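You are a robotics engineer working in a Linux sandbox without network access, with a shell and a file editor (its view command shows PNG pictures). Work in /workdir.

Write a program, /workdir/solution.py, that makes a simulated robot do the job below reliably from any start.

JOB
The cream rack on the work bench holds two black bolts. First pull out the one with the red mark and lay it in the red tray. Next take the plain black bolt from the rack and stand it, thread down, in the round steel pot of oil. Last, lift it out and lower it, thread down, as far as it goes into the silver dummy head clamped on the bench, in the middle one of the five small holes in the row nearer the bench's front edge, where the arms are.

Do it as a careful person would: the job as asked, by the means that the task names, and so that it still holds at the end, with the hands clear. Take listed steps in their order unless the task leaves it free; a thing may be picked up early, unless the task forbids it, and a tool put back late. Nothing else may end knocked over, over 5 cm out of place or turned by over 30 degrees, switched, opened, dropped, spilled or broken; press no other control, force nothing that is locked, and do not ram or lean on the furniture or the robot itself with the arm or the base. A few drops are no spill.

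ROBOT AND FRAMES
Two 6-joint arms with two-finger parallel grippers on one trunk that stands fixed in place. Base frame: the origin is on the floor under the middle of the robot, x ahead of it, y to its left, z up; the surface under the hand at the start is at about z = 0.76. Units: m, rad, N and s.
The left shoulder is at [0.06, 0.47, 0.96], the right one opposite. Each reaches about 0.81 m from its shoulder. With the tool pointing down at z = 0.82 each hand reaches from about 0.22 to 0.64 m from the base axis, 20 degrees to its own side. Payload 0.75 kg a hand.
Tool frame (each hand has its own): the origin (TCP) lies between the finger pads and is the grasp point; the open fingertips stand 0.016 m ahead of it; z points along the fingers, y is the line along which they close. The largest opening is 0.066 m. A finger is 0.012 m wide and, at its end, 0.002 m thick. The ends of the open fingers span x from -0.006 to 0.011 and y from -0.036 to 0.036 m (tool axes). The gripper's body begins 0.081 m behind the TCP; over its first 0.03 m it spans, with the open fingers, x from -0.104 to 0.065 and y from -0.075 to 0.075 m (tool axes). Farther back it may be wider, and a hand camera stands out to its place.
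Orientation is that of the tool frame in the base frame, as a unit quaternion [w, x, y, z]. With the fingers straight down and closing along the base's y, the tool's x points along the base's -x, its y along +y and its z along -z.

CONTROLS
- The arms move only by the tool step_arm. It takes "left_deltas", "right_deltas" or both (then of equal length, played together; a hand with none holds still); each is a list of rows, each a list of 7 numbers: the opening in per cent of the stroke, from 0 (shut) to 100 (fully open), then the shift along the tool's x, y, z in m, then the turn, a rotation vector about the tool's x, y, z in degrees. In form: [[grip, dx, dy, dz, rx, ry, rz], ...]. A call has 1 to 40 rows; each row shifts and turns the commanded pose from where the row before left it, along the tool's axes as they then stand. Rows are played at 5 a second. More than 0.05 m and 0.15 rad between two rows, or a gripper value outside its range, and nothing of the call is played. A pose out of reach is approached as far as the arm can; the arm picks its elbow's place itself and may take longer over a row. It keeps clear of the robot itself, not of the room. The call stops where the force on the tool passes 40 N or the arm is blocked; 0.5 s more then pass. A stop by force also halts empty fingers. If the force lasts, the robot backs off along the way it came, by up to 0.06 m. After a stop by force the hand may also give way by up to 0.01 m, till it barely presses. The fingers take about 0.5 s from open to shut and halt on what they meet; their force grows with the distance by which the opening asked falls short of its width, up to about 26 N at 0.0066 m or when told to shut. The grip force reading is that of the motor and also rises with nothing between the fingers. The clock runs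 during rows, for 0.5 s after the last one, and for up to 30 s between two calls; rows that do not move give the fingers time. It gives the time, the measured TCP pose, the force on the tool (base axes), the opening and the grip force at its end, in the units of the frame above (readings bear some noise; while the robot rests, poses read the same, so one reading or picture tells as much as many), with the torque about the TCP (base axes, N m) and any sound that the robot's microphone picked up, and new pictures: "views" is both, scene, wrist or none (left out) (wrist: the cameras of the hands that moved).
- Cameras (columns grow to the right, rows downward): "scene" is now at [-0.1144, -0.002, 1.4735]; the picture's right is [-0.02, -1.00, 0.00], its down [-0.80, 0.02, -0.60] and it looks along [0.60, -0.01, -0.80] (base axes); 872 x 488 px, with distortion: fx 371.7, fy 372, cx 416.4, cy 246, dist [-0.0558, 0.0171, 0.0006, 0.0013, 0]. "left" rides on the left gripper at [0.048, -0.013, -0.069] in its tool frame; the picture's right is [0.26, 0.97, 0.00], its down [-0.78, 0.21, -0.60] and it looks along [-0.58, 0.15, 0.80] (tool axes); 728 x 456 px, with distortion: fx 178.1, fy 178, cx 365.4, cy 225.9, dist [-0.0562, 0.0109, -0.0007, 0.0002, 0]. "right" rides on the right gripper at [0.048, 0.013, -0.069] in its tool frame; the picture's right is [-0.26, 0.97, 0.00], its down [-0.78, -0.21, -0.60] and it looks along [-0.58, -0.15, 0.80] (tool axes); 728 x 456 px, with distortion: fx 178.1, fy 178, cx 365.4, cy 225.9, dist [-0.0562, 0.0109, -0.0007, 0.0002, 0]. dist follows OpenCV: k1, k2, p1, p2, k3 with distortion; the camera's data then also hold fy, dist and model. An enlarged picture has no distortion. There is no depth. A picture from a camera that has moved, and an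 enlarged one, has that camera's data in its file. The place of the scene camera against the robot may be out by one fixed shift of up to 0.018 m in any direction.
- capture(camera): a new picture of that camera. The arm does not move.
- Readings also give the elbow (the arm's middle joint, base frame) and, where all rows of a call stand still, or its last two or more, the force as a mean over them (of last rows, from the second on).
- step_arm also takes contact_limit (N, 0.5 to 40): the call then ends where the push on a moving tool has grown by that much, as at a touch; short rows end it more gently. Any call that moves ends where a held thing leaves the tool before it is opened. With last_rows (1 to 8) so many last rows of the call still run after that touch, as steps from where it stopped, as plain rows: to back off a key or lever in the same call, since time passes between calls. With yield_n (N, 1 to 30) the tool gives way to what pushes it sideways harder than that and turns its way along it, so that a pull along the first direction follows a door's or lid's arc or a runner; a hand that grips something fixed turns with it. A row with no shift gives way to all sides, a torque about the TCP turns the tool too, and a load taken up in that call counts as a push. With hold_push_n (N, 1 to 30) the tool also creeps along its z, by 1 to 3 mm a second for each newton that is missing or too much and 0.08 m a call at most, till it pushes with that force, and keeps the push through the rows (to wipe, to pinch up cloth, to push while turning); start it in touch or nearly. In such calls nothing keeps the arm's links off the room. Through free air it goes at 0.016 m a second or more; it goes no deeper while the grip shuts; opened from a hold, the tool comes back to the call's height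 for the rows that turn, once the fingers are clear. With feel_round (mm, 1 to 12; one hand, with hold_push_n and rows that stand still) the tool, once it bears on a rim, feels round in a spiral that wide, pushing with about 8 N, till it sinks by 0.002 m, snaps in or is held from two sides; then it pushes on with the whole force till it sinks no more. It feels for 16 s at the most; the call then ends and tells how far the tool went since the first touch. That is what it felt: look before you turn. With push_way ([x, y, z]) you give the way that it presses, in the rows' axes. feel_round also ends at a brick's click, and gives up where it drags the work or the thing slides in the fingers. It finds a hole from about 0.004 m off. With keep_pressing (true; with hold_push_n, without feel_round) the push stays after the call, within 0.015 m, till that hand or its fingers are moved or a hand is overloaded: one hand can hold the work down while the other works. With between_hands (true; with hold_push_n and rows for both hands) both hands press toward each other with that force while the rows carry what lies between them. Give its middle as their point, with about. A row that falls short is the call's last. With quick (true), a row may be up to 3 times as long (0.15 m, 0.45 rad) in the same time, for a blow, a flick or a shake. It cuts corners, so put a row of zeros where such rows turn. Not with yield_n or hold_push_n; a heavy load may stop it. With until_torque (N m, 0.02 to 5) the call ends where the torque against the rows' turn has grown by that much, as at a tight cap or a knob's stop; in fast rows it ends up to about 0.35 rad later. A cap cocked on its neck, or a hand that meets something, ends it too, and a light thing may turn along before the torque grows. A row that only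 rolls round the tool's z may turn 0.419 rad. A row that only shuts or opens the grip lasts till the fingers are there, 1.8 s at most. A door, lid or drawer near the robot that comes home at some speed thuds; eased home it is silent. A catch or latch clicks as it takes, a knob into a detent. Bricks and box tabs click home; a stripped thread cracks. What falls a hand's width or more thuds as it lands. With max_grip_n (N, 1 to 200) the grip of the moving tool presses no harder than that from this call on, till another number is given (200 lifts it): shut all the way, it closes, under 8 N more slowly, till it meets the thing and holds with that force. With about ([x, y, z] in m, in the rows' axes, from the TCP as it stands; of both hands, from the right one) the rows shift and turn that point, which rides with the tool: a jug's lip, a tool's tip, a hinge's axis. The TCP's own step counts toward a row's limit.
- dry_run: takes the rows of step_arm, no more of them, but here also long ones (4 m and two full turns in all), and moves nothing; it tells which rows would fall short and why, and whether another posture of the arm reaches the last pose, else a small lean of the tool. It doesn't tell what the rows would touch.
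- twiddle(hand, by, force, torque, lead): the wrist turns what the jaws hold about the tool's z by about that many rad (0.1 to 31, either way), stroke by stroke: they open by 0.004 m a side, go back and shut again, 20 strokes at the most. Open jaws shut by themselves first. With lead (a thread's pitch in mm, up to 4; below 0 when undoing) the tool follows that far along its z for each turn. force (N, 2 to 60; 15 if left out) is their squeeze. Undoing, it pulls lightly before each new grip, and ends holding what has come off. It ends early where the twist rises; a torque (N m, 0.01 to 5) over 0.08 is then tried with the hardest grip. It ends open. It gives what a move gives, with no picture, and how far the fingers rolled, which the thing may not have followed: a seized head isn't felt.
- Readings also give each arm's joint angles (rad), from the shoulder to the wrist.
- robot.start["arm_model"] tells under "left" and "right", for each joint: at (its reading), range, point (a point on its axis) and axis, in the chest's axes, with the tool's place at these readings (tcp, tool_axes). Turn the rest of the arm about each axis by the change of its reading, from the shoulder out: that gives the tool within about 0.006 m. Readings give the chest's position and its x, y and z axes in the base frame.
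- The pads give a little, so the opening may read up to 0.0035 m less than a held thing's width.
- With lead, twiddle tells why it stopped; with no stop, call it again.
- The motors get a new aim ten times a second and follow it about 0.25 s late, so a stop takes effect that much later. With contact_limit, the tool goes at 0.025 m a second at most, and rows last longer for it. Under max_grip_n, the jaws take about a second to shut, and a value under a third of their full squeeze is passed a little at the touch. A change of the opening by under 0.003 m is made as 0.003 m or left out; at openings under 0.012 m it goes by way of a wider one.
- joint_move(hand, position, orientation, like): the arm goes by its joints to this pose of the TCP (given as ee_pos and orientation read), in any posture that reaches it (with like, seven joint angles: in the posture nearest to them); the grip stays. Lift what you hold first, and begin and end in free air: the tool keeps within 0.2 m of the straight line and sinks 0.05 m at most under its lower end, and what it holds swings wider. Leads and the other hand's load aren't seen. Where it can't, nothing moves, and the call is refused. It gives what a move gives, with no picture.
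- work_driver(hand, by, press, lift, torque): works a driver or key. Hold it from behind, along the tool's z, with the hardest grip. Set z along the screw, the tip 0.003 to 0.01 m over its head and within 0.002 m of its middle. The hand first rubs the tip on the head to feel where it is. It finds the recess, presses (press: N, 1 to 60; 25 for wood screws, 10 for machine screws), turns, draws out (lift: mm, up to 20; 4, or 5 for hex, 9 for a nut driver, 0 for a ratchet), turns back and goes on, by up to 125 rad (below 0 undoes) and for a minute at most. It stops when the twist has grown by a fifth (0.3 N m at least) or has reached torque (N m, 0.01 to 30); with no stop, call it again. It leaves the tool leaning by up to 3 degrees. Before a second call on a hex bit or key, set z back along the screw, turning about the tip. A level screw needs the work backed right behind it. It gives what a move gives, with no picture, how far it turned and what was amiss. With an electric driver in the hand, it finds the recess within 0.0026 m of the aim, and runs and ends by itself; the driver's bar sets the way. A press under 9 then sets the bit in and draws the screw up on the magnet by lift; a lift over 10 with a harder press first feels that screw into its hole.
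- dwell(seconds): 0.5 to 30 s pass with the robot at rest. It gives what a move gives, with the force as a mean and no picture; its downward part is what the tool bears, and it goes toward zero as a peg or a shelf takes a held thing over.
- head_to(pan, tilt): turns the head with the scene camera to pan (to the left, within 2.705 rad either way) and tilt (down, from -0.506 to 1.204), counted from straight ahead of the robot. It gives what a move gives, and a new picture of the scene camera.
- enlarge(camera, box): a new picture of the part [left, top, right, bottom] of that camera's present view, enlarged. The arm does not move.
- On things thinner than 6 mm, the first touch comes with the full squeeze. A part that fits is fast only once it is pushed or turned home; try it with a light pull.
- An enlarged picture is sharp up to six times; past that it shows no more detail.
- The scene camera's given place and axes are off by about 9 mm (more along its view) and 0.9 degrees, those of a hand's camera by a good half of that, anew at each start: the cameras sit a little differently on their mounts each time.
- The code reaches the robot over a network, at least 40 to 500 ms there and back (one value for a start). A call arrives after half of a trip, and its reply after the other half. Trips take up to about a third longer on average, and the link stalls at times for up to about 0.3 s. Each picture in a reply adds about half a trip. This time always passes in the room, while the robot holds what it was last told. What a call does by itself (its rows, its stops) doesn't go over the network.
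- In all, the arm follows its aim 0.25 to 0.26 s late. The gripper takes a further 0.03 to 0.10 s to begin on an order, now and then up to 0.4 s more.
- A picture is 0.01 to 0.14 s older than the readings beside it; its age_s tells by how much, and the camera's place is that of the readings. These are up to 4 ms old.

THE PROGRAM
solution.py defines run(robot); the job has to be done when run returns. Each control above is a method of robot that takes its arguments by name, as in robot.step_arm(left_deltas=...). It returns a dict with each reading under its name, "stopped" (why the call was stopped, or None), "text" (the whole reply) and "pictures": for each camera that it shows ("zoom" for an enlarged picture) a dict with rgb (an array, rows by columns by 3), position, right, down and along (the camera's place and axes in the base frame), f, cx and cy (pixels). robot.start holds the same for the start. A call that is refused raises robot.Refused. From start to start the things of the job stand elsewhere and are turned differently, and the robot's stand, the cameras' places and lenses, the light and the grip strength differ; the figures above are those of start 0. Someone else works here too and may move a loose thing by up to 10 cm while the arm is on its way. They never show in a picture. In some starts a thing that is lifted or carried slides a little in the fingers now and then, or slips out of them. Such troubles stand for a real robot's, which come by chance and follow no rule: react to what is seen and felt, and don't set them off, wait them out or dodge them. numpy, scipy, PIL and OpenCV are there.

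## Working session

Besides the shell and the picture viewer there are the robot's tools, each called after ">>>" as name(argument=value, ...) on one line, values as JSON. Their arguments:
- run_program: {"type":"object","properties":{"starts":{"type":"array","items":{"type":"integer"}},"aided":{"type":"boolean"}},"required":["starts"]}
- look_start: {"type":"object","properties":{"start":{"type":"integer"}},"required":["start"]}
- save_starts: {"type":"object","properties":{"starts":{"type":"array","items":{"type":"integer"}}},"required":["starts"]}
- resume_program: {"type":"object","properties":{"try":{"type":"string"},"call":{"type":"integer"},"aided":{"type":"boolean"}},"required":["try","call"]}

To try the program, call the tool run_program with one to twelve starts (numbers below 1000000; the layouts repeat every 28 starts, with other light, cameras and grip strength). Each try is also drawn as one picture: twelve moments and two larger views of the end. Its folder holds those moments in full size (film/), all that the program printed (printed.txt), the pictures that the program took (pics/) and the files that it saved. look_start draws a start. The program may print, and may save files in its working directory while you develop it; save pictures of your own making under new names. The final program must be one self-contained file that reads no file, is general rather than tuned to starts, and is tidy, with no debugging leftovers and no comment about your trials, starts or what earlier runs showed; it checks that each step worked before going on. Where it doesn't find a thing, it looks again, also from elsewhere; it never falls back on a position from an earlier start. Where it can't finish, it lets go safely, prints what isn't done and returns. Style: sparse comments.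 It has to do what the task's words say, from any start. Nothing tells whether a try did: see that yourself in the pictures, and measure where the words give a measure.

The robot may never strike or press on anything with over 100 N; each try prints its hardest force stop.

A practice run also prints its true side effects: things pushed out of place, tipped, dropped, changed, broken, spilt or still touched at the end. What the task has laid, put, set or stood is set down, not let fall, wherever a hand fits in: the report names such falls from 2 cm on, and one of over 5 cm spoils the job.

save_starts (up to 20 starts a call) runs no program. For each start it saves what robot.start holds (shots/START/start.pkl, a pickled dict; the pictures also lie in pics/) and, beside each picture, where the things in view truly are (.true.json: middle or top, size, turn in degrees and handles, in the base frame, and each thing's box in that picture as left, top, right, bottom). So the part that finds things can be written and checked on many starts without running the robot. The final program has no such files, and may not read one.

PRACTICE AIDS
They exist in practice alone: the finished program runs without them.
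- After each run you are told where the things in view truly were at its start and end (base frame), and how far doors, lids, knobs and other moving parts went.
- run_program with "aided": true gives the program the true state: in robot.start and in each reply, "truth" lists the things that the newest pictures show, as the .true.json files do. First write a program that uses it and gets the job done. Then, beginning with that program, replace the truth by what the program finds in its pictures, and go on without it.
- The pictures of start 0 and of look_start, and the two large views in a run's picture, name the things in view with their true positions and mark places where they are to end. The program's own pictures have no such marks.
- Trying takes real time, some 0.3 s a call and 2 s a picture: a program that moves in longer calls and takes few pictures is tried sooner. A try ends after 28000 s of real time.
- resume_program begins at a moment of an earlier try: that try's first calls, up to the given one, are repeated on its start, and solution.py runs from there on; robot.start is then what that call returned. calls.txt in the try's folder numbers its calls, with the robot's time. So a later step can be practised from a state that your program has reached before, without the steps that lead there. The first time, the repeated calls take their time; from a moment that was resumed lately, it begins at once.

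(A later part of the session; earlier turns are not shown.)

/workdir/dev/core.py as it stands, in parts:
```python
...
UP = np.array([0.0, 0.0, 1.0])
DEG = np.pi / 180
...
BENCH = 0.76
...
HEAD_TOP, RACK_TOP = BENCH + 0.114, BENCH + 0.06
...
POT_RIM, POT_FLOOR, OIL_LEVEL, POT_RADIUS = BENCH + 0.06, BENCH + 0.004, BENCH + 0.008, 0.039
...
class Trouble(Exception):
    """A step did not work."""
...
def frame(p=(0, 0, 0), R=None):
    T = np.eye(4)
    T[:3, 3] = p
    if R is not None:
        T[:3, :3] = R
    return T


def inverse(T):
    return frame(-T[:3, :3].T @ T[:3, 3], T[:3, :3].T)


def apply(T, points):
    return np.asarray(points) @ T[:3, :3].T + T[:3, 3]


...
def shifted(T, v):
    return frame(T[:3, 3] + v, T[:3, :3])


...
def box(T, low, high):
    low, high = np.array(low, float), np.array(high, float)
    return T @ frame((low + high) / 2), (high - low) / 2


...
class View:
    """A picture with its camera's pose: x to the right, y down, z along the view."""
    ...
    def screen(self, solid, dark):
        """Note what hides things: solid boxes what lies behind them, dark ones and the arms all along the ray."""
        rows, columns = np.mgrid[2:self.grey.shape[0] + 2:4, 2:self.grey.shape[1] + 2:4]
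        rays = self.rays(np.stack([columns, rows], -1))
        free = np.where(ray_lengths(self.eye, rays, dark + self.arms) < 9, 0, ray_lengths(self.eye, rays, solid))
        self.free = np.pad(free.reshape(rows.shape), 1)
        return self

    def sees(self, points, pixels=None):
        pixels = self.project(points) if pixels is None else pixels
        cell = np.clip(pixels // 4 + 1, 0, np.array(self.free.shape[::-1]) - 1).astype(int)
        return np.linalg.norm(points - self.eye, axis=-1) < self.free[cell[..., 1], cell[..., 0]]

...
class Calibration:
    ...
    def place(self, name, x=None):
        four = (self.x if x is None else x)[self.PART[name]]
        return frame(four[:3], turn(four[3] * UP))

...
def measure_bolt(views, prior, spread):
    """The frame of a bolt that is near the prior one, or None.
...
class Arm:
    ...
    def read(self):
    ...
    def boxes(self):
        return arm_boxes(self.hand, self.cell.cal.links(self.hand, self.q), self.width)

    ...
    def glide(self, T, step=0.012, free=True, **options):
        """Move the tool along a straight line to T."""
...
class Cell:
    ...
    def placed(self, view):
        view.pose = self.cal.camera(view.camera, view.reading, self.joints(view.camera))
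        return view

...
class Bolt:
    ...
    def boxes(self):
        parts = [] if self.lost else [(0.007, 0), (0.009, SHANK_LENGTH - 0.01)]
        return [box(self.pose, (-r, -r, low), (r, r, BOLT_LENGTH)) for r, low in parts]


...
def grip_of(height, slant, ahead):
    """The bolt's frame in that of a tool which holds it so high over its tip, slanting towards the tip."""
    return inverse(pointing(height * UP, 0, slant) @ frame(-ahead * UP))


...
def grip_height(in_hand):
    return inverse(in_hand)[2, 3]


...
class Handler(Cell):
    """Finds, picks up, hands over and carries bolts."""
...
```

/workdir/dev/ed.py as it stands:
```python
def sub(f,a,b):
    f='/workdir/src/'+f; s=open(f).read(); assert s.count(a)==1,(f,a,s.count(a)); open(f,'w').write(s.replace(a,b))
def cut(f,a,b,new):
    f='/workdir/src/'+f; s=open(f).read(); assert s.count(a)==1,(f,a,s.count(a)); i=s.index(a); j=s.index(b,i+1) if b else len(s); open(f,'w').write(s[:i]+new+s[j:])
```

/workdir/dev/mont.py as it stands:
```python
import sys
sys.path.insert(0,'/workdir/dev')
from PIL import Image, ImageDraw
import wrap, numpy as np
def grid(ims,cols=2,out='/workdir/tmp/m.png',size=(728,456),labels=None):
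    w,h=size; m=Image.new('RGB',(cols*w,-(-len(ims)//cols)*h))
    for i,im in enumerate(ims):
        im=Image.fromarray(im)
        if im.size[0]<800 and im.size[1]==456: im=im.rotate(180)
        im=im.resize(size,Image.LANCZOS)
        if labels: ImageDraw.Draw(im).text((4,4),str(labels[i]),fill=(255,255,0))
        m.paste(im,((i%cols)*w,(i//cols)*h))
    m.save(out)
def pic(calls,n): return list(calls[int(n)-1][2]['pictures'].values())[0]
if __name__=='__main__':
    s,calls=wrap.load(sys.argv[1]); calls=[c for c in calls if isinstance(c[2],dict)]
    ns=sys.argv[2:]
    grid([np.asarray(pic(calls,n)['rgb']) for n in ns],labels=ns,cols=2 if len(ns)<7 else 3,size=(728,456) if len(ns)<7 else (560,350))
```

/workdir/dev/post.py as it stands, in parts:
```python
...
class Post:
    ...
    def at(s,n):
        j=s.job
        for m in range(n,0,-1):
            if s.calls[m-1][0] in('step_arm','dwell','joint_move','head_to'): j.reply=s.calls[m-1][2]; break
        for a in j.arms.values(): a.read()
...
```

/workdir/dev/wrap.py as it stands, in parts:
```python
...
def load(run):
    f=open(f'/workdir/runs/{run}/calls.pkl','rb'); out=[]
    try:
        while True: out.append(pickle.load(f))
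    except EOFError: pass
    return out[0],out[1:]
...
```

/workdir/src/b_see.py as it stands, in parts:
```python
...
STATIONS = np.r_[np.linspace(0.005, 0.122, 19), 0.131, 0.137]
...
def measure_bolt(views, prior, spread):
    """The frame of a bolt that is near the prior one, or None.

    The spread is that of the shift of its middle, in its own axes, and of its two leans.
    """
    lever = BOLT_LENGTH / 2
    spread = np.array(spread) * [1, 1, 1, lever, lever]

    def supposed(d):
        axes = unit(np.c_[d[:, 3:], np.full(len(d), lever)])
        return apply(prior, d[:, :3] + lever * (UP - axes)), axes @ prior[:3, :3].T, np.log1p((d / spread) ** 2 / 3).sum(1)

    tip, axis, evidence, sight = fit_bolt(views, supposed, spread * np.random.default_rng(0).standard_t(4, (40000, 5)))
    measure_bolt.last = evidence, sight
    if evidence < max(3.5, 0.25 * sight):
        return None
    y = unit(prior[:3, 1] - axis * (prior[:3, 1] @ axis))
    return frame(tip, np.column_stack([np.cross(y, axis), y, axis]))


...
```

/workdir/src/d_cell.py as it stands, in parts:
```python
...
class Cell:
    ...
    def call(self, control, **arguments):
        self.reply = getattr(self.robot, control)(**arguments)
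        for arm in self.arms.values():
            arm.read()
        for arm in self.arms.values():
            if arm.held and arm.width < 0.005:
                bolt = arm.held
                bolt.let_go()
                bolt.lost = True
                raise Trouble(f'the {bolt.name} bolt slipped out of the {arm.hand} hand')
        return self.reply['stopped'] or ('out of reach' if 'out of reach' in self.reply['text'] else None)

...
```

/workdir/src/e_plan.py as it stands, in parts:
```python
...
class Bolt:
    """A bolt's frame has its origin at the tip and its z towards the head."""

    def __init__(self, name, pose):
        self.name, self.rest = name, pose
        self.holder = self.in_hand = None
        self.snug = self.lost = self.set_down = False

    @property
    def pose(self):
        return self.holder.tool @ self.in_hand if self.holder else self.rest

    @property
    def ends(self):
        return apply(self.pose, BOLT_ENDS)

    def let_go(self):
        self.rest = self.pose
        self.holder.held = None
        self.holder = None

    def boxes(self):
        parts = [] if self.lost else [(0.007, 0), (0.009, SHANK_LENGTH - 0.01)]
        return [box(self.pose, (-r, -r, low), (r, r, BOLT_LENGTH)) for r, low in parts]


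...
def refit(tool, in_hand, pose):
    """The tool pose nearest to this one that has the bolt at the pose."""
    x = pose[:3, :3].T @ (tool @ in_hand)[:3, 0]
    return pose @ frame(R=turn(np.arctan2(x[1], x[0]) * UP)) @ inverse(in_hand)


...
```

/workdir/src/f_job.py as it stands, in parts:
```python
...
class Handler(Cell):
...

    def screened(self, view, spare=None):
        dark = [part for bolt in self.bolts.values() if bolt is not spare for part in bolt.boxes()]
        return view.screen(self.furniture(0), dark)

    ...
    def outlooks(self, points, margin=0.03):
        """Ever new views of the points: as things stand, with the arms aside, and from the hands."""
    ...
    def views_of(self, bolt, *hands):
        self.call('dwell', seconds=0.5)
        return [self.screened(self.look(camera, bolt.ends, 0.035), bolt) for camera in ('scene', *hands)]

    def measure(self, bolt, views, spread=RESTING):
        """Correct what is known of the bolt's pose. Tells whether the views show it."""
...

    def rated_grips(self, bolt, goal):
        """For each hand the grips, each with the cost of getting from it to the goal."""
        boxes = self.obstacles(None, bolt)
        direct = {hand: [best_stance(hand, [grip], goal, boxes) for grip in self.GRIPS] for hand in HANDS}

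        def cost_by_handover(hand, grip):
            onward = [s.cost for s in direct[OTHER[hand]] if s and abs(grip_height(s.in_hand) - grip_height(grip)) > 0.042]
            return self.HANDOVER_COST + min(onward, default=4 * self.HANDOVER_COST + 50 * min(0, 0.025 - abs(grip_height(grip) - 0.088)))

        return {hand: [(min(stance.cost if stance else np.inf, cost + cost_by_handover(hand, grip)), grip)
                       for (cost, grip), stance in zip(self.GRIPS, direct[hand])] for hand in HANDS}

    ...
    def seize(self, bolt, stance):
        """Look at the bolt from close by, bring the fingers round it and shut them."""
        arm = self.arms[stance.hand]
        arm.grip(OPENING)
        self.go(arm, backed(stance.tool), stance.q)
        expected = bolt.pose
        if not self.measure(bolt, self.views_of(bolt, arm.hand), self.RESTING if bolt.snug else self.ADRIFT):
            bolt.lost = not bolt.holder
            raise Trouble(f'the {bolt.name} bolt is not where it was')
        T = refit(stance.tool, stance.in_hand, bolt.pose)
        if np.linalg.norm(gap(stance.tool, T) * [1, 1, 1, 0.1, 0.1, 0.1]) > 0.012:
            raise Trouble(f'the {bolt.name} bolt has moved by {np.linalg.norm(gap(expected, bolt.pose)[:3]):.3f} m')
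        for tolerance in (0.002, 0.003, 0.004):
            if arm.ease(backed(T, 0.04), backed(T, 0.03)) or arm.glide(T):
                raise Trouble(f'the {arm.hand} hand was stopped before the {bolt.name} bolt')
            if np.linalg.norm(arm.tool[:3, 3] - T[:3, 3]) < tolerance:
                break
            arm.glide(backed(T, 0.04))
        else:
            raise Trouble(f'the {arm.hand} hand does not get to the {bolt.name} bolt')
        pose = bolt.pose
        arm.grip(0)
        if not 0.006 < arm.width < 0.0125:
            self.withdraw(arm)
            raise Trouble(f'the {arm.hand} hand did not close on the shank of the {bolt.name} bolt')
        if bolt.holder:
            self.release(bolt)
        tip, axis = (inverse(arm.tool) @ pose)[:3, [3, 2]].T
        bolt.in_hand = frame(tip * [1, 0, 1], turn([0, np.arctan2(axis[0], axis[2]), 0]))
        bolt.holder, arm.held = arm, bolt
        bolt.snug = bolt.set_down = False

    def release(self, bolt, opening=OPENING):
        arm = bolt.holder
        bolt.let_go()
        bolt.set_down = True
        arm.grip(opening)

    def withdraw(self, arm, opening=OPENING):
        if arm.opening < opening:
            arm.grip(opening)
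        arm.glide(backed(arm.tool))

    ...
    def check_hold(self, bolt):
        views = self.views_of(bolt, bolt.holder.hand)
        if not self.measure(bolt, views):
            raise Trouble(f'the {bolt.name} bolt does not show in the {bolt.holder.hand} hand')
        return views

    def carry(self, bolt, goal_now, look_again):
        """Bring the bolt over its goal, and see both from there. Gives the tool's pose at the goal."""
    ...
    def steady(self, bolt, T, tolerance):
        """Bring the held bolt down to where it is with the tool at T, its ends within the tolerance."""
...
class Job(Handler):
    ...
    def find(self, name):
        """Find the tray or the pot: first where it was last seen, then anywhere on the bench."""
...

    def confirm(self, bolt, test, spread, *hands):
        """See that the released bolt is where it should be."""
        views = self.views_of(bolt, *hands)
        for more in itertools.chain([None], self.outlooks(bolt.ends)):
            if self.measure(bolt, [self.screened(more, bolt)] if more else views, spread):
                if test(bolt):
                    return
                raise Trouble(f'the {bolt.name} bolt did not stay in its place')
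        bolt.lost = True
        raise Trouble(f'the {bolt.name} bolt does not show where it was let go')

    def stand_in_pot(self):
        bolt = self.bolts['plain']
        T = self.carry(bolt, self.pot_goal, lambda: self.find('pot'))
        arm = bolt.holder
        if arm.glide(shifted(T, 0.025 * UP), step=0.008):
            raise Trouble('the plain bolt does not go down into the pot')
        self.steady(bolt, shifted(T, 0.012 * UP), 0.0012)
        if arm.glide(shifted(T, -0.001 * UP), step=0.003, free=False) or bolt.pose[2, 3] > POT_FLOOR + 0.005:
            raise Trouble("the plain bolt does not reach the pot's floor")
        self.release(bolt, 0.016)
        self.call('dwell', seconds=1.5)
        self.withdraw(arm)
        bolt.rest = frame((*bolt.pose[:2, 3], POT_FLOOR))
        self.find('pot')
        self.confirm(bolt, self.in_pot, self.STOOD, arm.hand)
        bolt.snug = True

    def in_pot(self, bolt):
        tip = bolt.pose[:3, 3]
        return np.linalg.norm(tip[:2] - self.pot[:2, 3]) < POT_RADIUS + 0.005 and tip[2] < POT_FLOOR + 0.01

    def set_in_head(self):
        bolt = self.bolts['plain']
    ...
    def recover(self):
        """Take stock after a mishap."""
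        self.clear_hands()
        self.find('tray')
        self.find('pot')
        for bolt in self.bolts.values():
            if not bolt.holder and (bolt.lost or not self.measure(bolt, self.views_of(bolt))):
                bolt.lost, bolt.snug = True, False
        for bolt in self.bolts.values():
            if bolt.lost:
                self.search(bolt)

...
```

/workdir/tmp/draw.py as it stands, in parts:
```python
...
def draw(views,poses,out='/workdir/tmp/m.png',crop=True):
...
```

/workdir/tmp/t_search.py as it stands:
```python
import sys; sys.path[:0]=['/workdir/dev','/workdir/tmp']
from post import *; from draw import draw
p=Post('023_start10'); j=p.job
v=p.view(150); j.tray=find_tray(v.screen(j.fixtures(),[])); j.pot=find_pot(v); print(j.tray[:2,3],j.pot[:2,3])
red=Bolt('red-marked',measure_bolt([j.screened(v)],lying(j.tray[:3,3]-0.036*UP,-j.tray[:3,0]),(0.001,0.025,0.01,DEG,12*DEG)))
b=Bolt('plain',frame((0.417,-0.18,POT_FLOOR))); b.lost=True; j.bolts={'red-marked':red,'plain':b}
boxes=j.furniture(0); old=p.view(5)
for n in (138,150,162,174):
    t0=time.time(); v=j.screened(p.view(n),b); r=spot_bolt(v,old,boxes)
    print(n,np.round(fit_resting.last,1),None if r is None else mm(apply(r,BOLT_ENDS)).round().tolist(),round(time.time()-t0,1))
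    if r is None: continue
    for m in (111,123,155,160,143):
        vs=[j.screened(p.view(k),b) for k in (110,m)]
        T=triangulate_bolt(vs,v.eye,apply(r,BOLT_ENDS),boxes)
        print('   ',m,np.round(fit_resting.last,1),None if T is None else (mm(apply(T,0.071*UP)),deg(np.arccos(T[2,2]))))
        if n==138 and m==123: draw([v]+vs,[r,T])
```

>>> resume_program(try="024_start10", call=124, aided=true)

```text
start 10: the program ran to its end; ended at 247 s after 20 calls; force stops 0; side effects: none; picture: runs/025_start10/film.png
truly, at the start (base frame, m): red-marked reject bolt middle [0.55, -0.312, 0.837], turned 48.0 degrees; reject tray top [0.327, 0.067, 0.764], turned -105.0 degrees; head bolt middle [0.5, -0.268, 0.837], turned -90.0 degrees; steel oil pot middle [0.42, -0.184, 0.79], turned 8.0 degrees; red parts tray middle [0.327, 0.067, 0.78], turned -105.0 degrees; black run-in button middle [0.515, -0.402, 0.836], slid to -0.0 (shut 0.0, open 0.004); green run-out button middle [0.515, -0.462, 0.836], slid to -0.0 (shut 0.0, open 0.004); bolt rack middle [0.6, -0.29, 0.79], turned -90.0 degrees; main switch middle [0.655, -0.432, 0.844], turned to 90.0 degrees (shut 0.0, open 90.0); probe tool zero button middle [0.518, 0.403, 1.016], slid to -0.0 (shut 0.0, open 0.004); dummy head on the bench middle [0.63, 0.033, 0.843], turned -90.0 degrees; right seat foot middle [0.52, 0.391, 0.89], slid to -0.0 (shut 0.0, open 0.003)
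truly, at the end (base frame, m): red-marked reject bolt middle [0.328, 0.069, 0.771], turned -174.0 degrees; reject tray top [0.327, 0.067, 0.764], turned -105.0 degrees; head bolt middle [0.417, -0.215, 0.823], turned -67.0 degrees; steel oil pot middle [0.42, -0.184, 0.79], turned 7.0 degrees; black run-in button middle [0.515, -0.402, 0.836], slid to -0.0 (shut 0.0, open 0.004); bolt rack middle [0.6, -0.29, 0.79], turned -90.0 degrees; probe tool zero button middle [0.518, 0.403, 1.016], slid to -0.0 (shut 0.0, open 0.004); probe tool slide switch middle [0.518, 0.447, 1.016], slid to 0.0 (shut 0.0, open 0.012); green run-out button middle [0.515, -0.462, 0.836], slid to -0.0 (shut 0.0, open 0.004); multi-probe tool middle [0.531, 0.535, 0.973], turned -90.0 degrees; main switch middle [0.655, -0.432, 0.844], turned to 90.0 degrees (shut 0.0, open 90.0); red parts tray middle [0.327, 0.067, 0.78], turned -105.0 degrees; fourth probe middle [0.52, 0.439, 0.845], slid to -0.0 (shut 0.0, open 0.014); dummy head on the bench middle [0.63, 0.033, 0.843], turned -90.0 degrees; third probe middle [0.52, 0.535, 0.845], slid to -0.0 (shut 0.0, open 0.014); red emergency stop button middle [0.75, -0.432, 0.857], slid to 0.0 (shut 0.0, open 0.008)
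truly, parts that move: black run-in button slides from 0 (shut) to 4 (open) mm: -0 at the start, -0 to -0 on the way, -0 at the end; green run-out button slides from 0 (shut) to 4 (open) mm: -0 at the start, -0 to -0 on the way, -0 at the end; main switch turns from 0 (shut) to 90 (open) degrees: 90 at the start, 90 to 90 on the way, 90 at the end; probe tool zero button slides from 0 (shut) to 4 (open) mm: -0 at the start, -0 to -0 on the way, -0 at the end; right seat foot slides from 0 (shut) to 3 (open) mm: -0 at the start, -0 to -0 on the way, -0 at the end; fourth probe slides from 0 (shut) to 14 (open) mm: -0 at the start, -0 to -0 on the way, -0 at the end; third probe slides from 0 (shut) to 14 (open) mm: -0 at the start, -0 to -0 on the way, -0 at the end; second probe slides from 0 (shut) to 14 (open) mm: -0 at the start, -0 to -0 on the way, -0 at the end
before [([0.419, -0.186, 0.858], 2)]
125 [0.4201, -0.1992, 0.8972] 0.009 [3.4, 1.3, 5.4] [([0.421, -0.186, 0.844], 2)]
126 [0.4189, -0.1969, 0.887] 0.009 [0.1, -0.8, 7.7] [([0.42, -0.183, 0.835], 2)]
127 [0.4185, -0.1969, 0.8846] 0.0159 [1.1, -0.7, 4.6] [([0.417, -0.215, 0.823], 67)]
128 [0.4181, -0.1973, 0.8836] 0.0159 [-1.2, -0.7, 4.1] [([0.417, -0.215, 0.823], 67)]
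129 [0.4176, -0.1975, 0.8832] 0.0279 [0.4, -0.6, 2.1] [([0.417, -0.215, 0.823], 67)]
130 [0.4106, -0.2321, 0.9185] 0.0279 [13.5, 6.0, -5.6] [([0.417, -0.215, 0.823], 67)]
```

```bash
cd /workdir && cat > tmp/t_p.py <<'F'
import sys; sys.path[:0]=['/workdir/dev','/workdir/tmp']
from post import *; from draw import draw
def probs(run):
    f=open(f'/workdir/runs/{run}/probs.pkl','rb'); out=[]
    try:
        while True: out.append(pickle.load(f))
    except EOFError: return out
if __name__=='__main__':
    P={p['n']:p for p in probs(sys.argv[1])}
    p=P[int(sys.argv[2])]
    sp=Handler.HELD if p['held'] else p['spread']
    T=measure_bolt(p['views'],p['prior'],sp); print(measure_bolt.last,deg(T[:3,2]),deg(p['prior'][:3,2]),p['truth'])
    draw(p['views'],[T,p['prior']])
F
python3 tmp/t_p.py 024_start10 122
```

```text
(np.float64(23.096444796939775), np.float64(40.0)) [ 0.6  2.  57.3] [-0.1  0.1 57.3] (122, {'name': 'head bolt', 'centre': [0.42, -0.185, 0.926], 'size': [0.019, 0.019, 0.142], 'yaw': -56.0, 'tilt': 2, 'foot_top_z': [0.854, 0.997]})
```

View /workdir/tmp/m.png

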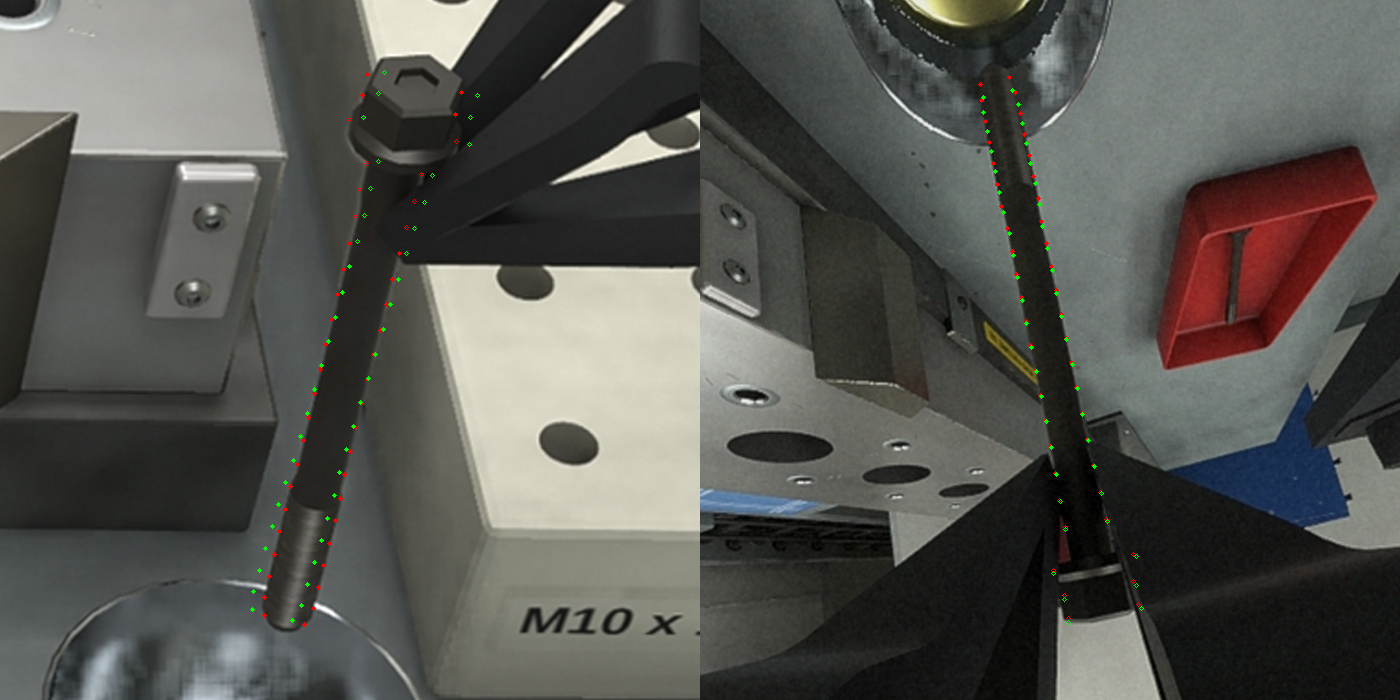

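```bash
cd /workdir && ls runs/025_start10/pics | head -40; python3 - <<'F'
import glob,sys
sys.path.insert(0,'dev')
from mont import *
fs=sorted(glob.glob('runs/025_start10/pics/*zoom*.png'))[-7:-3]
grid([np.asarray(Image.open(f).convert('RGB')) for f in fs],labels=fs)
F
```

```text
154_right.json
154_right.png
155_zoom.json
155_zoom.png
157_right.json
157_right.png
158_zoom.json
158_zoom.png
161_right.json
161_right.png
162_zoom.json
162_zoom.png
164_right.json
164_right.png
165_zoom.json
165_zoom.png
167_right.json
167_right.png
168_zoom.json
168_zoom.png
170_right.json
170_right.png
171_zoom.json
171_zoom.png
173_right.json
173_right.png
174_zoom.json
174_zoom.png
```

View /workdir/tmp/m.png

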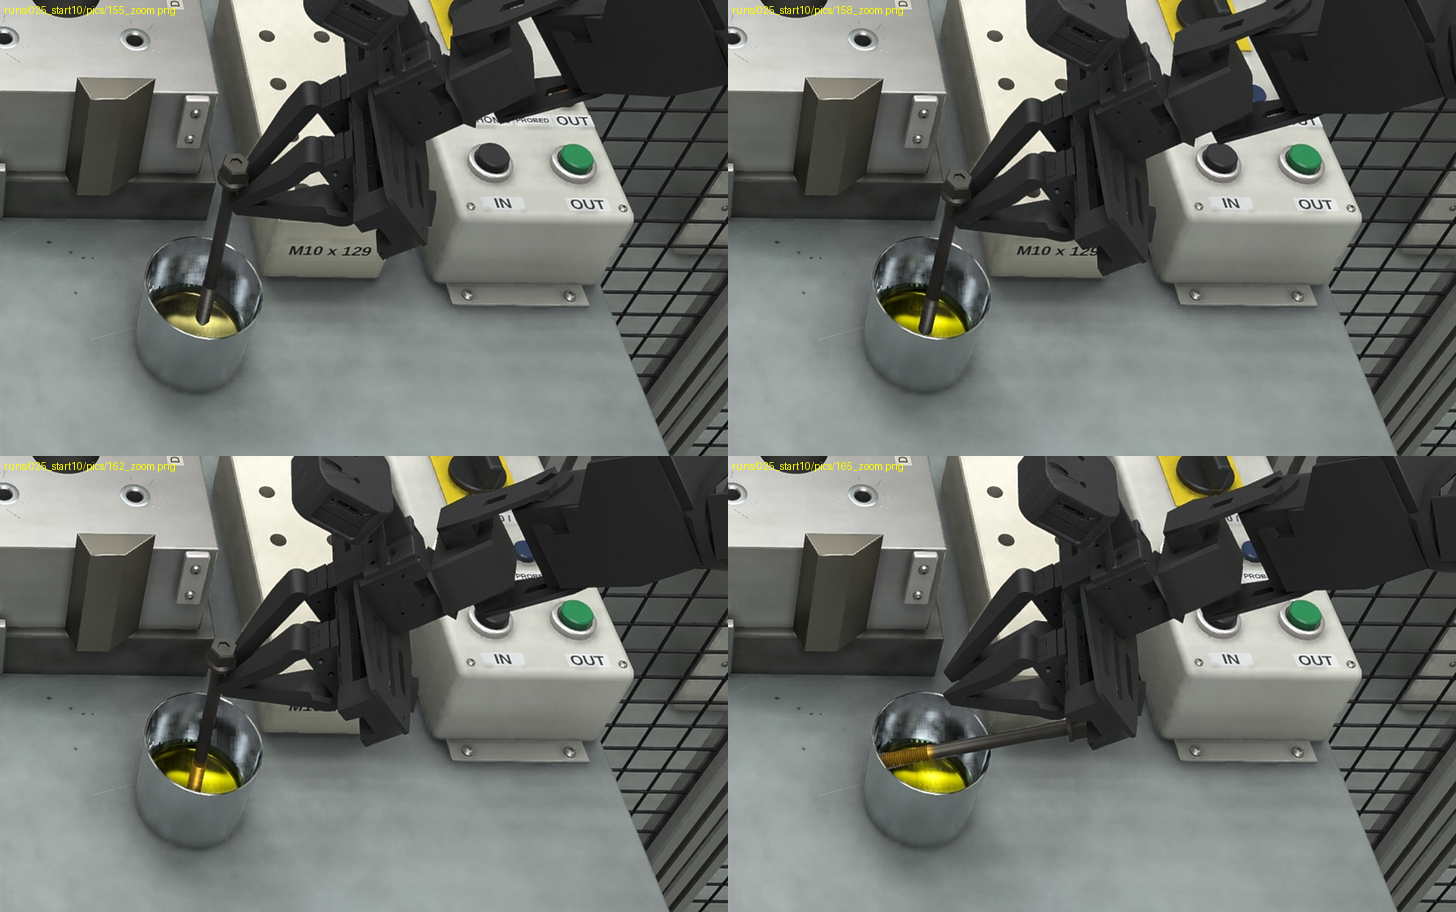

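```bash
cd /workdir && cat > tmp/t_q.py <<'F'
import sys; sys.path[:0]=['/workdir/dev','/workdir/tmp']
from post import *; from draw import draw
import json
from PIL import Image
p=Post('024_start10'); j=p.job
for n,a,b in ((124,154,155),(125,157,158),(126,161,162)):
    p.at(n); vs=[]
    for cam,f in (('scene','%d_zoom'%b),('right','%d_right'%a)):
        d=json.load(open(f'runs/025_start10/pics/{f}.json')); d['rgb']=np.asarray(Image.open(f'runs/025_start10/pics/{f}.png').convert('RGB'))
        v=j.placed(View(cam,d)); v.arms=[x for a_ in j.arms.values() for x in a_.boxes()]; vs.append(v.screen([],[]))
    tool=j.arms['right'].tool
    prior=tool@grip_of(0.121,43*DEG,0.0086)
    T=measure_bolt(vs,prior,Handler.HELD); ih=inverse(tool)@T
    print(n,np.round(measure_bolt.last,1),'lean',deg(T[:2,2]),'tip',mm(T[:3,3]),'slant',deg(np.arcsin(-ih[2,2])),'h',mm(grip_height(ih)),'tool pitch',deg(np.arcsin(-tool[2,2])))
F
python3 tmp/t_q.py
```

```text
124 [19.4 40. ] lean [0.6 2.2] tip [ 412.9 -188.6  786.5] slant 41.3 h 123.8 tool pitch 43.6
125 [20.9 42. ] lean [0.3 1.6] tip [ 414.7 -187.6  769.8] slant 41.4 h 126.3 tool pitch 43.0
126 [16.6 39. ] lean [0.5 1.9] tip [ 413.6 -185.2  767.4] slant 40.6 h 119.3 tool pitch 42.5
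```

```bash
cd /workdir && cat > solution.py <<'F'
import sys; sys.path.insert(0,'/workdir/dev')
import wrap
def run(robot):
    s,calls=wrap.load('024_start10'); calls=[c for c in calls if isinstance(c[2],dict)]
    def show(tag,r):
        c=robot.capture(camera='right')
        print(tag,r['t'],r['right_ee_pos'],r['right_width'],r['right_gripper_force'],r['right_contact_force'],[(t['centre'],t['tilt']) for t in c['truth'] if t['name'] in('head bolt',)])
    for n in range(125,127):
        name,k,_=calls[n-1]
        show(n,getattr(robot,name)(**k))
    z=[0]*6
    show('6N',robot.step_arm(right_deltas=[[0]+z]*3,max_grip_n=6,views='none'))
    show('1N',robot.step_arm(right_deltas=[[0]+z]*3,max_grip_n=1,views='none'))
    show('open',robot.step_arm(right_deltas=[[16/.66]+z]*3,views='none'))
    show('open',robot.step_arm(right_deltas=[[28/.66]+z]*3,views='none',max_grip_n=200))
F
```

```text
(no output)
```

>>> resume_program(try="024_start10", call=124, aided=true)

```text
start 10: the program ran to its end; ended at 244 s after 12 calls; force stops 0; side effects: none; picture: runs/026_start10/film.png
truly, at the start (base frame, m): red-marked reject bolt middle [0.55, -0.312, 0.837], turned 48.0 degrees; reject tray top [0.327, 0.067, 0.764], turned -105.0 degrees; head bolt middle [0.5, -0.268, 0.837], turned -90.0 degrees; steel oil pot middle [0.42, -0.184, 0.79], turned 8.0 degrees; red parts tray middle [0.327, 0.067, 0.78], turned -105.0 degrees; black run-in button middle [0.515, -0.402, 0.836], slid to -0.0 (shut 0.0, open 0.004); green run-out button middle [0.515, -0.462, 0.836], slid to -0.0 (shut 0.0, open 0.004); bolt rack middle [0.6, -0.29, 0.79], turned -90.0 degrees; main switch middle [0.655, -0.432, 0.844], turned to 90.0 degrees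 (shut 0.0, open 90.0); probe tool zero button middle [0.518, 0.403, 1.016], slid to -0.0 (shut 0.0, open 0.004); dummy head on the bench middle [0.63, 0.033, 0.843], turned -90.0 degrees; right seat foot middle [0.52, 0.391, 0.89], slid to -0.0 (shut 0.0, open 0.003)
truly, at the end (base frame, m): red-marked reject bolt middle [0.328, 0.069, 0.771], turned -174.0 degrees; reject tray top [0.327, 0.067, 0.764], turned -105.0 degrees; head bolt middle [0.419, -0.205, 0.813], turned -60.0 degrees; steel oil pot middle [0.42, -0.184, 0.79], turned 7.0 degrees; bolt rack middle [0.6, -0.29, 0.79], turned -90.0 degrees; black run-in button middle [0.515, -0.402, 0.836], slid to -0.0 (shut 0.0, open 0.004); probe tool zero button middle [0.518, 0.403, 1.016], slid to -0.0 (shut 0.0, open 0.004); probe tool slide switch middle [0.518, 0.447, 1.016], slid to 0.0 (shut 0.0, open 0.012); green run-out button middle [0.515, -0.462, 0.836], slid to -0.0 (shut 0.0, open 0.004); multi-probe tool middle [0.531, 0.535, 0.973], turned -90.0 degrees; red parts tray middle [0.327, 0.067, 0.78], turned -105.0 degrees; dummy head on the bench middle [0.63, 0.033, 0.843], turned -90.0 degrees; main switch middle [0.655, -0.432, 0.844], turned to 90.0 degrees (shut 0.0, open 90.0); fourth probe middle [0.52, 0.439, 0.845], slid to -0.0 (shut 0.0, open 0.014); fifth probe middle [0.52, 0.343, 0.845], slid to -0.0 (shut 0.0, open 0.014); third probe middle [0.52, 0.535, 0.845], slid to -0.0 (shut 0.0, open 0.014)
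truly, parts that move: black run-in button slides from 0 (shut) to 4 (open) mm: -0 at the start, -0 to -0 on the way, -0 at the end; green run-out button slides from 0 (shut) to 4 (open) mm: -0 at the start, -0 to -0 on the way, -0 at the end; main switch turns from 0 (shut) to 90 (open) degrees: 90 at the start, 90 to 90 on the way, 90 at the end; probe tool zero button slides from 0 (shut) to 4 (open) mm: -0 at the start, -0 to -0 on the way, -0 at the end; right seat foot slides from 0 (shut) to 3 (open) mm: -0 at the start, -0 to -0 on the way, -0 at the end; probe tool slide switch slides from 0 (shut) to 12 (open) mm: 0 at the start, 0 to 0 on the way, 0 at the end; fourth probe slides from 0 (shut) to 14 (open) mm: -0 at the start, -0 to -0 on the way, -0 at the end; fifth probe slides from 0 (shut) to 14 (open) mm: -0 at the start, -0 to -0 on the way, -0 at the end
125 236.0 [0.4198, -0.1995, 0.8974] 0.009 22.3 [3.6, 0.7, 5.1] [([0.421, -0.186, 0.845], 2)]
126 238.0 [0.419, -0.1968, 0.8869] 0.009 22.0 [2.8, -0.7, 6.2] [([0.42, -0.183, 0.835], 2)]
6N 239.4 [0.4191, -0.1966, 0.8868] 0.0093 7.8 [-2.3, 0.2, 7.0] [([0.42, -0.183, 0.835], 2)]
1N 240.8 [0.419, -0.1966, 0.8866] 0.0096 2.6 [-1.0, -0.2, 5.3] [([0.42, -0.183, 0.835], 2)]
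open 242.4 [0.4183, -0.1967, 0.8847] 0.0156 0.0 [-0.5, -0.6, 3.7] [([0.42, -0.206, 0.814], 50)]
open 244.0 [0.4178, -0.1975, 0.8838] 0.0276 0.1 [-1.0, -0.6, 2.8] [([0.419, -0.205, 0.813], 49)]
```

```bash
cd /workdir && python3 - <<'F'
s=open('solution.py').read()
i=s.index("    show('6N'")
s=s[:i]+"""    show('12.5',robot.step_arm(right_deltas=[[12.5/.66]+z]*3,views='none'))
    robot.enlarge(camera='scene',box=[440,190,640,302])
    show('wait',robot.dwell(seconds=1))
    show('shut',robot.step_arm(right_deltas=[[0]+z]*3,views='none'))
    robot.enlarge(camera='scene',box=[440,190,640,302])
"""
open('solution.py','w').write(s)
F
```

```text
(no output)
```

>>> resume_program(try="024_start10", call=124, aided=true)

```text
start 10: the program ran to its end; ended at 243 s after 12 calls; force stops 0; side effects: bolt is still touched; picture: runs/027_start10/film.png
truly, at the start (base frame, m): red-marked reject bolt middle [0.55, -0.312, 0.837], turned 48.0 degrees; reject tray top [0.327, 0.067, 0.764], turned -105.0 degrees; head bolt middle [0.5, -0.268, 0.837], turned -90.0 degrees; steel oil pot middle [0.42, -0.184, 0.79], turned 8.0 degrees; red parts tray middle [0.327, 0.067, 0.78], turned -105.0 degrees; black run-in button middle [0.515, -0.402, 0.836], slid to -0.0 (shut 0.0, open 0.004); green run-out button middle [0.515, -0.462, 0.836], slid to -0.0 (shut 0.0, open 0.004); bolt rack middle [0.6, -0.29, 0.79], turned -90.0 degrees; main switch middle [0.655, -0.432, 0.844], turned to 90.0 degrees (shut 0.0, open 90.0); probe tool zero button middle [0.518, 0.403, 1.016], slid to -0.0 (shut 0.0, open 0.004); dummy head on the bench middle [0.63, 0.033, 0.843], turned -90.0 degrees; right seat foot middle [0.52, 0.391, 0.89], slid to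 -0.0 (shut 0.0, open 0.003)
truly, at the end (base frame, m): red-marked reject bolt middle [0.328, 0.069, 0.771], turned -174.0 degrees; reject tray top [0.327, 0.067, 0.764], turned -105.0 degrees; head bolt middle [0.419, -0.183, 0.835], turned -56.0 degrees; steel oil pot middle [0.42, -0.184, 0.79], turned 8.0 degrees; bolt rack middle [0.6, -0.29, 0.79], turned -90.0 degrees; black run-in button middle [0.515, -0.402, 0.836], slid to -0.0 (shut 0.0, open 0.004); probe tool zero button middle [0.518, 0.403, 1.016], slid to -0.0 (shut 0.0, open 0.004); probe tool slide switch middle [0.518, 0.447, 1.016], slid to 0.0 (shut 0.0, open 0.012); green run-out button middle [0.515, -0.462, 0.836], slid to -0.0 (shut 0.0, open 0.004); multi-probe tool middle [0.531, 0.535, 0.973], turned -90.0 degrees; red parts tray middle [0.327, 0.067, 0.78], turned -105.0 degrees; dummy head on the bench middle [0.63, 0.033, 0.843], turned -90.0 degrees; main switch middle [0.655, -0.432, 0.844], turned to 90.0 degrees (shut 0.0, open 90.0); fourth probe middle [0.52, 0.439, 0.845], slid to -0.0 (shut 0.0, open 0.014); fifth probe middle [0.52, 0.343, 0.845], slid to -0.0 (shut 0.0, open 0.014); third probe middle [0.52, 0.535, 0.845], slid to -0.0 (shut 0.0, open 0.014)
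truly, parts that move: black run-in button slides from 0 (shut) to 4 (open) mm: -0 at the start, -0 to -0 on the way, -0 at the end; green run-out button slides from 0 (shut) to 4 (open) mm: -0 at the start, -0 to -0 on the way, -0 at the end; main switch turns from 0 (shut) to 90 (open) degrees: 90 at the start, 90 to 90 on the way, 90 at the end; probe tool zero button slides from 0 (shut) to 4 (open) mm: -0 at the start, -0 to -0 on the way, -0 at the end; right seat foot slides from 0 (shut) to 3 (open) mm: -0 at the start, -0 to -0 on the way, -0 at the end; probe tool slide switch slides from 0 (shut) to 12 (open) mm: 0 at the start, 0 to 0 on the way, 0 at the end; fourth probe slides from 0 (shut) to 14 (open) mm: -0 at the start, -0 to -0 on the way, -0 at the end; fifth probe slides from 0 (shut) to 14 (open) mm: -0 at the start, -0 to -0 on the way, -0 at the end
125 235.9 [0.4198, -0.1988, 0.8973] 0.009 22.3 [3.5, 0.6, 5.0] [([0.421, -0.185, 0.847], 0)]
126 237.9 [0.4183, -0.1972, 0.885] 0.009 22.0 [3.1, -0.6, 4.9] [([0.419, -0.183, 0.835], 0)]
12.5 239.3 [0.4177, -0.1977, 0.8828] 0.012 0.1 [-2.9, -1.0, 4.0] [([0.419, -0.183, 0.835], 0)]
wait 241.3 [0.4176, -0.1976, 0.8826] 0.012 0.2 [-2.1, -1.9, 2.7] [([0.419, -0.183, 0.835], 0)]
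shut 242.9 [0.4175, -0.1975, 0.8826] 0.009 22.1 [1.1, 0.4, 3.8] [([0.419, -0.183, 0.835], 1)]
```

```bash
cd /workdir && python3 - <<'F'
import re,glob,numpy as np
rows=[]
for f in sorted(glob.glob('runs/02[2-4]_start*/log.txt')):
    for l in open(f):
        m=re.match(r'#(\d+) measure (\w+) \[\s*([-\d.]+)\s+([-\d.]+)\s*\] (\S+) centre \[(.*?)\] tilt (\S+)(.*?)truth\(#(\d+)\) \[(.*?)\] tilt (\d+)',l)
        if m:
            e,s=float(m[3]),float(m[4]); c=np.array(m[6].split(),float); t=np.array(m[10].split(),float)
            rows.append((e/max(s,1),e,s,f[5:17],m[1],m[2],m[5],'held' if 'grip' in m[8] else 'rest',(c-t).round(),m[7],m[11]))
rows.sort(key=lambda r:r[0])
print(len(rows))
for r in rows[:32]: print('%.2f'%r[0],*r[1:])
print(np.percentile([r[0] for r in rows],[10,25,50,75]))
F
```

```text
223
0.09 4.3 46.0 024_start10/ 135 False plain rest [-4. 24. 22.] 0.0 49
0.13 2.0 15.0 023_start10/ 117 False plain rest [-13. -15.  22.] 0.0 49
0.13 2.0 15.0 023_start10/ 119 False plain rest [-13. -15.  22.] 0.0 49
0.15 2.3 15.0 023_start10/ 129 False plain rest [-12. -16.  22.] 3.2 49
0.17 2.5 15.0 023_start10/ 112 False plain rest [-13. -15.  22.] 0.0 49
0.18 5.1 29.0 023_start10/ 111 False plain rest [-13. -15.  22.] 0.0 49
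0.18 2.7 15.0 023_start10/ 115 False plain rest [-13. -15.  22.] 0.0 49
0.19 6.4 34.0 024_start10/ 146 False plain rest [-8. 46. 22.] 0.7 49
0.21 3.9 19.0 024_start10/ 136 False plain rest [-4. 24. 22.] 0.0 49
0.26 4.6 18.0 024_start10/ 140 True plain rest [-8. 46. 22.] 0.7 49
0.33 10.7 32.0 022_start5/l 68 True red-marked held [-2. -6. 12.] 6.3 16
0.35 5.2 15.0 023_start10/ 124 True plain rest [-12. -16.  22.] 3.2 49
0.36 15.9 44.0 023_start13/ 79 True red-marked rest [0. 1. 0.] 87.7 88
0.45 13.4 30.0 022_start6/l 133 True plain rest [-1.  6.  2.] 0.8 0
0.45 13.6 30.0 023_start9/l 153 True plain held [2. 2. 1.] 1.6 0
0.48 14.3 30.0 022_start6/l 127 True plain rest [-1.  5.  2.] 1.2 0
0.48 21.7 45.0 024_start9/l 99 True red-marked rest [4. 3. 0.] 88.0 88
0.49 19.0 39.0 022_start6/l 94 True red-marked rest [ 2.  6. -1.] 88.5 88
0.49 19.7 40.0 024_start14/ 122 True plain held [-3. -0. -0.] 0.9 1
0.50 14.9 30.0 022_start7/l 121 True plain rest [-0.  4. -1.] 0.5 0
0.50 16.9 34.0 023_start9/l 133 True plain held [ 2.  3. -2.] 2.3 2
0.50 19.9 40.0 024_start14/ 116 True plain held [-3. -1. -4.] 3.8 4
0.50 14.6 29.0 023_start11/ 121 True plain rest [ 5. -6.  1.] 0.3 0
0.51 16.7 33.0 022_start5/l 136 True plain held [-0. -1. -2.] 1.5 2
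0.51 16.2 32.0 024_start10/ 168 True plain rest [-3. -2. -2.] 45.4 49
0.51 20.3 40.0 022_start5/l 98 True red-marked held [-0.  1. -4.] 5.5 5
0.51 18.3 36.0 022_start6/l 109 True plain held [-3.  4.  0.] 5.1 6
0.51 14.3 28.0 023_start9/l 148 True plain held [ 3.  3. -0.] 0.8 0
0.51 15.4 30.0 022_start2/l 121 True plain rest [  3. -10.  -0.] 0.2 0
0.51 15.4 30.0 023_start13/ 110 True plain rest [ 5.  4. -0.] 0.5 0
0.52 15.5 30.0 023_start9/l 109 True plain rest [ 4.  3. -1.] 0.6 0
0.52 20.2 39.0 024_start10/ 116 True plain held [-6.  0. -2.] 5.1 5
[0.50397074 0.55345238 0.6        0.65428571]
```

```bash
cd /workdir/dev && python3 - <<'F'
from ed import *
sub('b_see.py',"if evidence < max(3.5, 0.25 * sight):","if evidence < max(3.5, 0.3 * sight):")
# clamp split from seize
sub('f_job.py','''            raise Trouble(f'the {arm.hand} hand does not get to the {bolt.name} bolt')
        pose = bolt.pose
''','''            raise Trouble(f'the {arm.hand} hand does not get to the {bolt.name} bolt')
        self.clamp(bolt, arm)

    def clamp(self, bolt, arm):
        pose = bolt.pose
''')
cut('f_job.py',"    def confirm(self, bolt, test, spread, *hands):","    def in_pot(self, bolt):",'''    def confirm(self, bolt, test, spread, *hands):
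        """See that the released bolt is where it should be."""
        if not self.sighted(bolt, spread, *hands):
            raise Trouble(f'the {bolt.name} bolt does not show where it was let go')
        if not test(bolt):
            raise Trouble(f'the {bolt.name} bolt did not stay in its place')

    def stand_in_pot(self):
        bolt = self.bolts['plain']
        T = self.carry(bolt, self.pot_goal, lambda: self.find('pot'))
        arm, upright = bolt.holder, frame((*self.pot[:2, 3], POT_FLOOR))
        if arm.glide(shifted(T, 0.025 * UP), step=0.008):
            raise Trouble('the plain bolt does not go down into the pot')
        for _ in range(4):
            self.steady(bolt, shifted(T, 0.012 * UP), 0.0012)
            self.check_hold(bolt)
            T = refit(T, bolt.in_hand, upright)
            if bolt.lean < 1.2 * DEG:
                break
        if arm.glide(T, step=0.003, free=False) or bolt.pose[2, 3] > POT_FLOOR + 0.005:
            raise Trouble("the plain bolt does not reach the pot's floor")
        self.release(bolt, 0.0125)  # so narrow that the fingers catch the head if it tips
        bolt.rest = frame((*bolt.pose[:2, 3], POT_FLOOR))
        self.call('dwell', seconds=1)
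        if self.measure(bolt, self.views_of(bolt, arm.hand), self.STOOD) and bolt.lean > 3 * DEG:
            self.clamp(bolt, arm)
            raise Trouble('the plain bolt does not stand by itself')
        self.withdraw(arm)
        self.find('pot')
        self.confirm(bolt, self.in_pot, self.STOOD, arm.hand)
        bolt.snug = True

''')
sub('e_plan.py','''    def let_go(self):''','''    @property
    def lean(self):
        return np.arccos(min(self.pose[2, 2], 1))

    def let_go(self):''')
sub('f_job.py','''    def rated_grips(self''','''    def sighted(self, bolt, spread=RESTING, *hands):
        """Measure a resting bolt, with more views while its place is hidden. If it is not there, it is lost."""
        views, more = self.views_of(bolt, *hands), self.outlooks(bolt.ends)
        while not self.measure(bolt, views, spread):
            hidden = sum(view.sees(apply(bolt.pose, np.outer(STATIONS, UP))).sum() for view in views) < 32
            view = next(more, None) if hidden else None
            if view is None:
                bolt.lost, bolt.snug = True, False
                return False
            views.append(self.screened(view, bolt))
        return True

    def rated_grips(self''')
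sub('f_job.py','''            if not bolt.holder and (bolt.lost or not self.measure(bolt, self.views_of(bolt))):
                bolt.lost, bolt.snug = True, False
''','''            if not bolt.holder and not bolt.lost:
                self.sighted(bolt)
''')
sub('d_cell.py',"                bolt.lost = True\n","                bolt.lost, bolt.snug = True, False\n")
sub('f_job.py',"            bolt.lost = not bolt.holder\n","            bolt.lost, bolt.snug = not bolt.holder, False\n")
sub('f_job.py','''    def screened(self, view, spare=None):
        dark = [part for bolt in self.bolts.values() if bolt is not spare for part in bolt.boxes()]
''','''    def screened(self, view, spare):
        dark = [part for bolt in self.bolts.values() if bolt is not spare for part in bolt.boxes()]
        if spare.lost:  # the fence beyond the bench's end looks like bolts
            dark.append(box(self.cal.place('rack'), (-1, -2, BENCH - RACK_TOP - 0.01), (1, -0.19, BENCH - RACK_TOP)))
''')
F
cd .. && bash dev/mk.sh && python3 tmp/t_search.py
```

```text
[0.3223 0.0674] [ 0.4127 -0.185 ]Traceback (most recent call last):
  File "/workdir/tmp/t_search.py", line 5, in <module>
    red=Bolt('red-marked',measure_bolt([j.screened(v)],lying(j.tray[:3,3]-0.036*UP,-j.tray[:3,0]),(0.001,0.025,0.01,DEG,12*DEG)))
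                                        ~~~~~~~~~~^^^
TypeError: Handler.screened() missing 1 required positional argument: 'spare'
```

```bash
cd /workdir && sed -i 's/\[j.screened(v)\]/[v.screen(j.furniture(0),[])]/' tmp/t_search.py && python3 tmp/t_search.py
```

```text
[0.3223 0.0674] [ 0.4127 -0.185 ]
138 [ 8.8 25. ] [[313.0, 158.0, 769.0], [308.0, 108.0, 902.0]] 2.2
    111 [ 4.2 15. ] None
    123 [ 6.1 24.9] None
    155 [1. 2.] None
    160 [0. 0.] None
    143 [0. 0.] None
150 [ 8.7 25. ] [[313.0, 157.0, 769.0], [308.0, 108.0, 902.0]] 2.0
    111 [ 3.6 13.4] None
    123 [ 6.1 25. ] None
    155 [1. 2.] None
    160 [0. 0.] None
    143 [0. 0.] None
162 [ 8.7 25. ] [[423.0, -218.0, 765.0], [391.0, -136.0, 877.0]] 2.0
    111 [11.3 36. ] (array([ 435.5, -180. ,  795.5]), np.float64(118.5))
    123 [12.2 50. ] None
    155 [13.4 50. ] None
    160 [13.7 50. ] None
    143 [10.3 31.7] (array([ 410.3, -178.7,  818.9]), np.float64(39.2))
174 [ 7.7 24.6] [[425.0, -220.0, 765.0], [378.0, -128.0, 863.0]] 2.0
    111 [11.8 44. ] None
    123 [ 7.7 38.7] None
    155 [13.6 50. ] None
    160 [13.7 50. ] None
    143 [ 9. 36.] None
```

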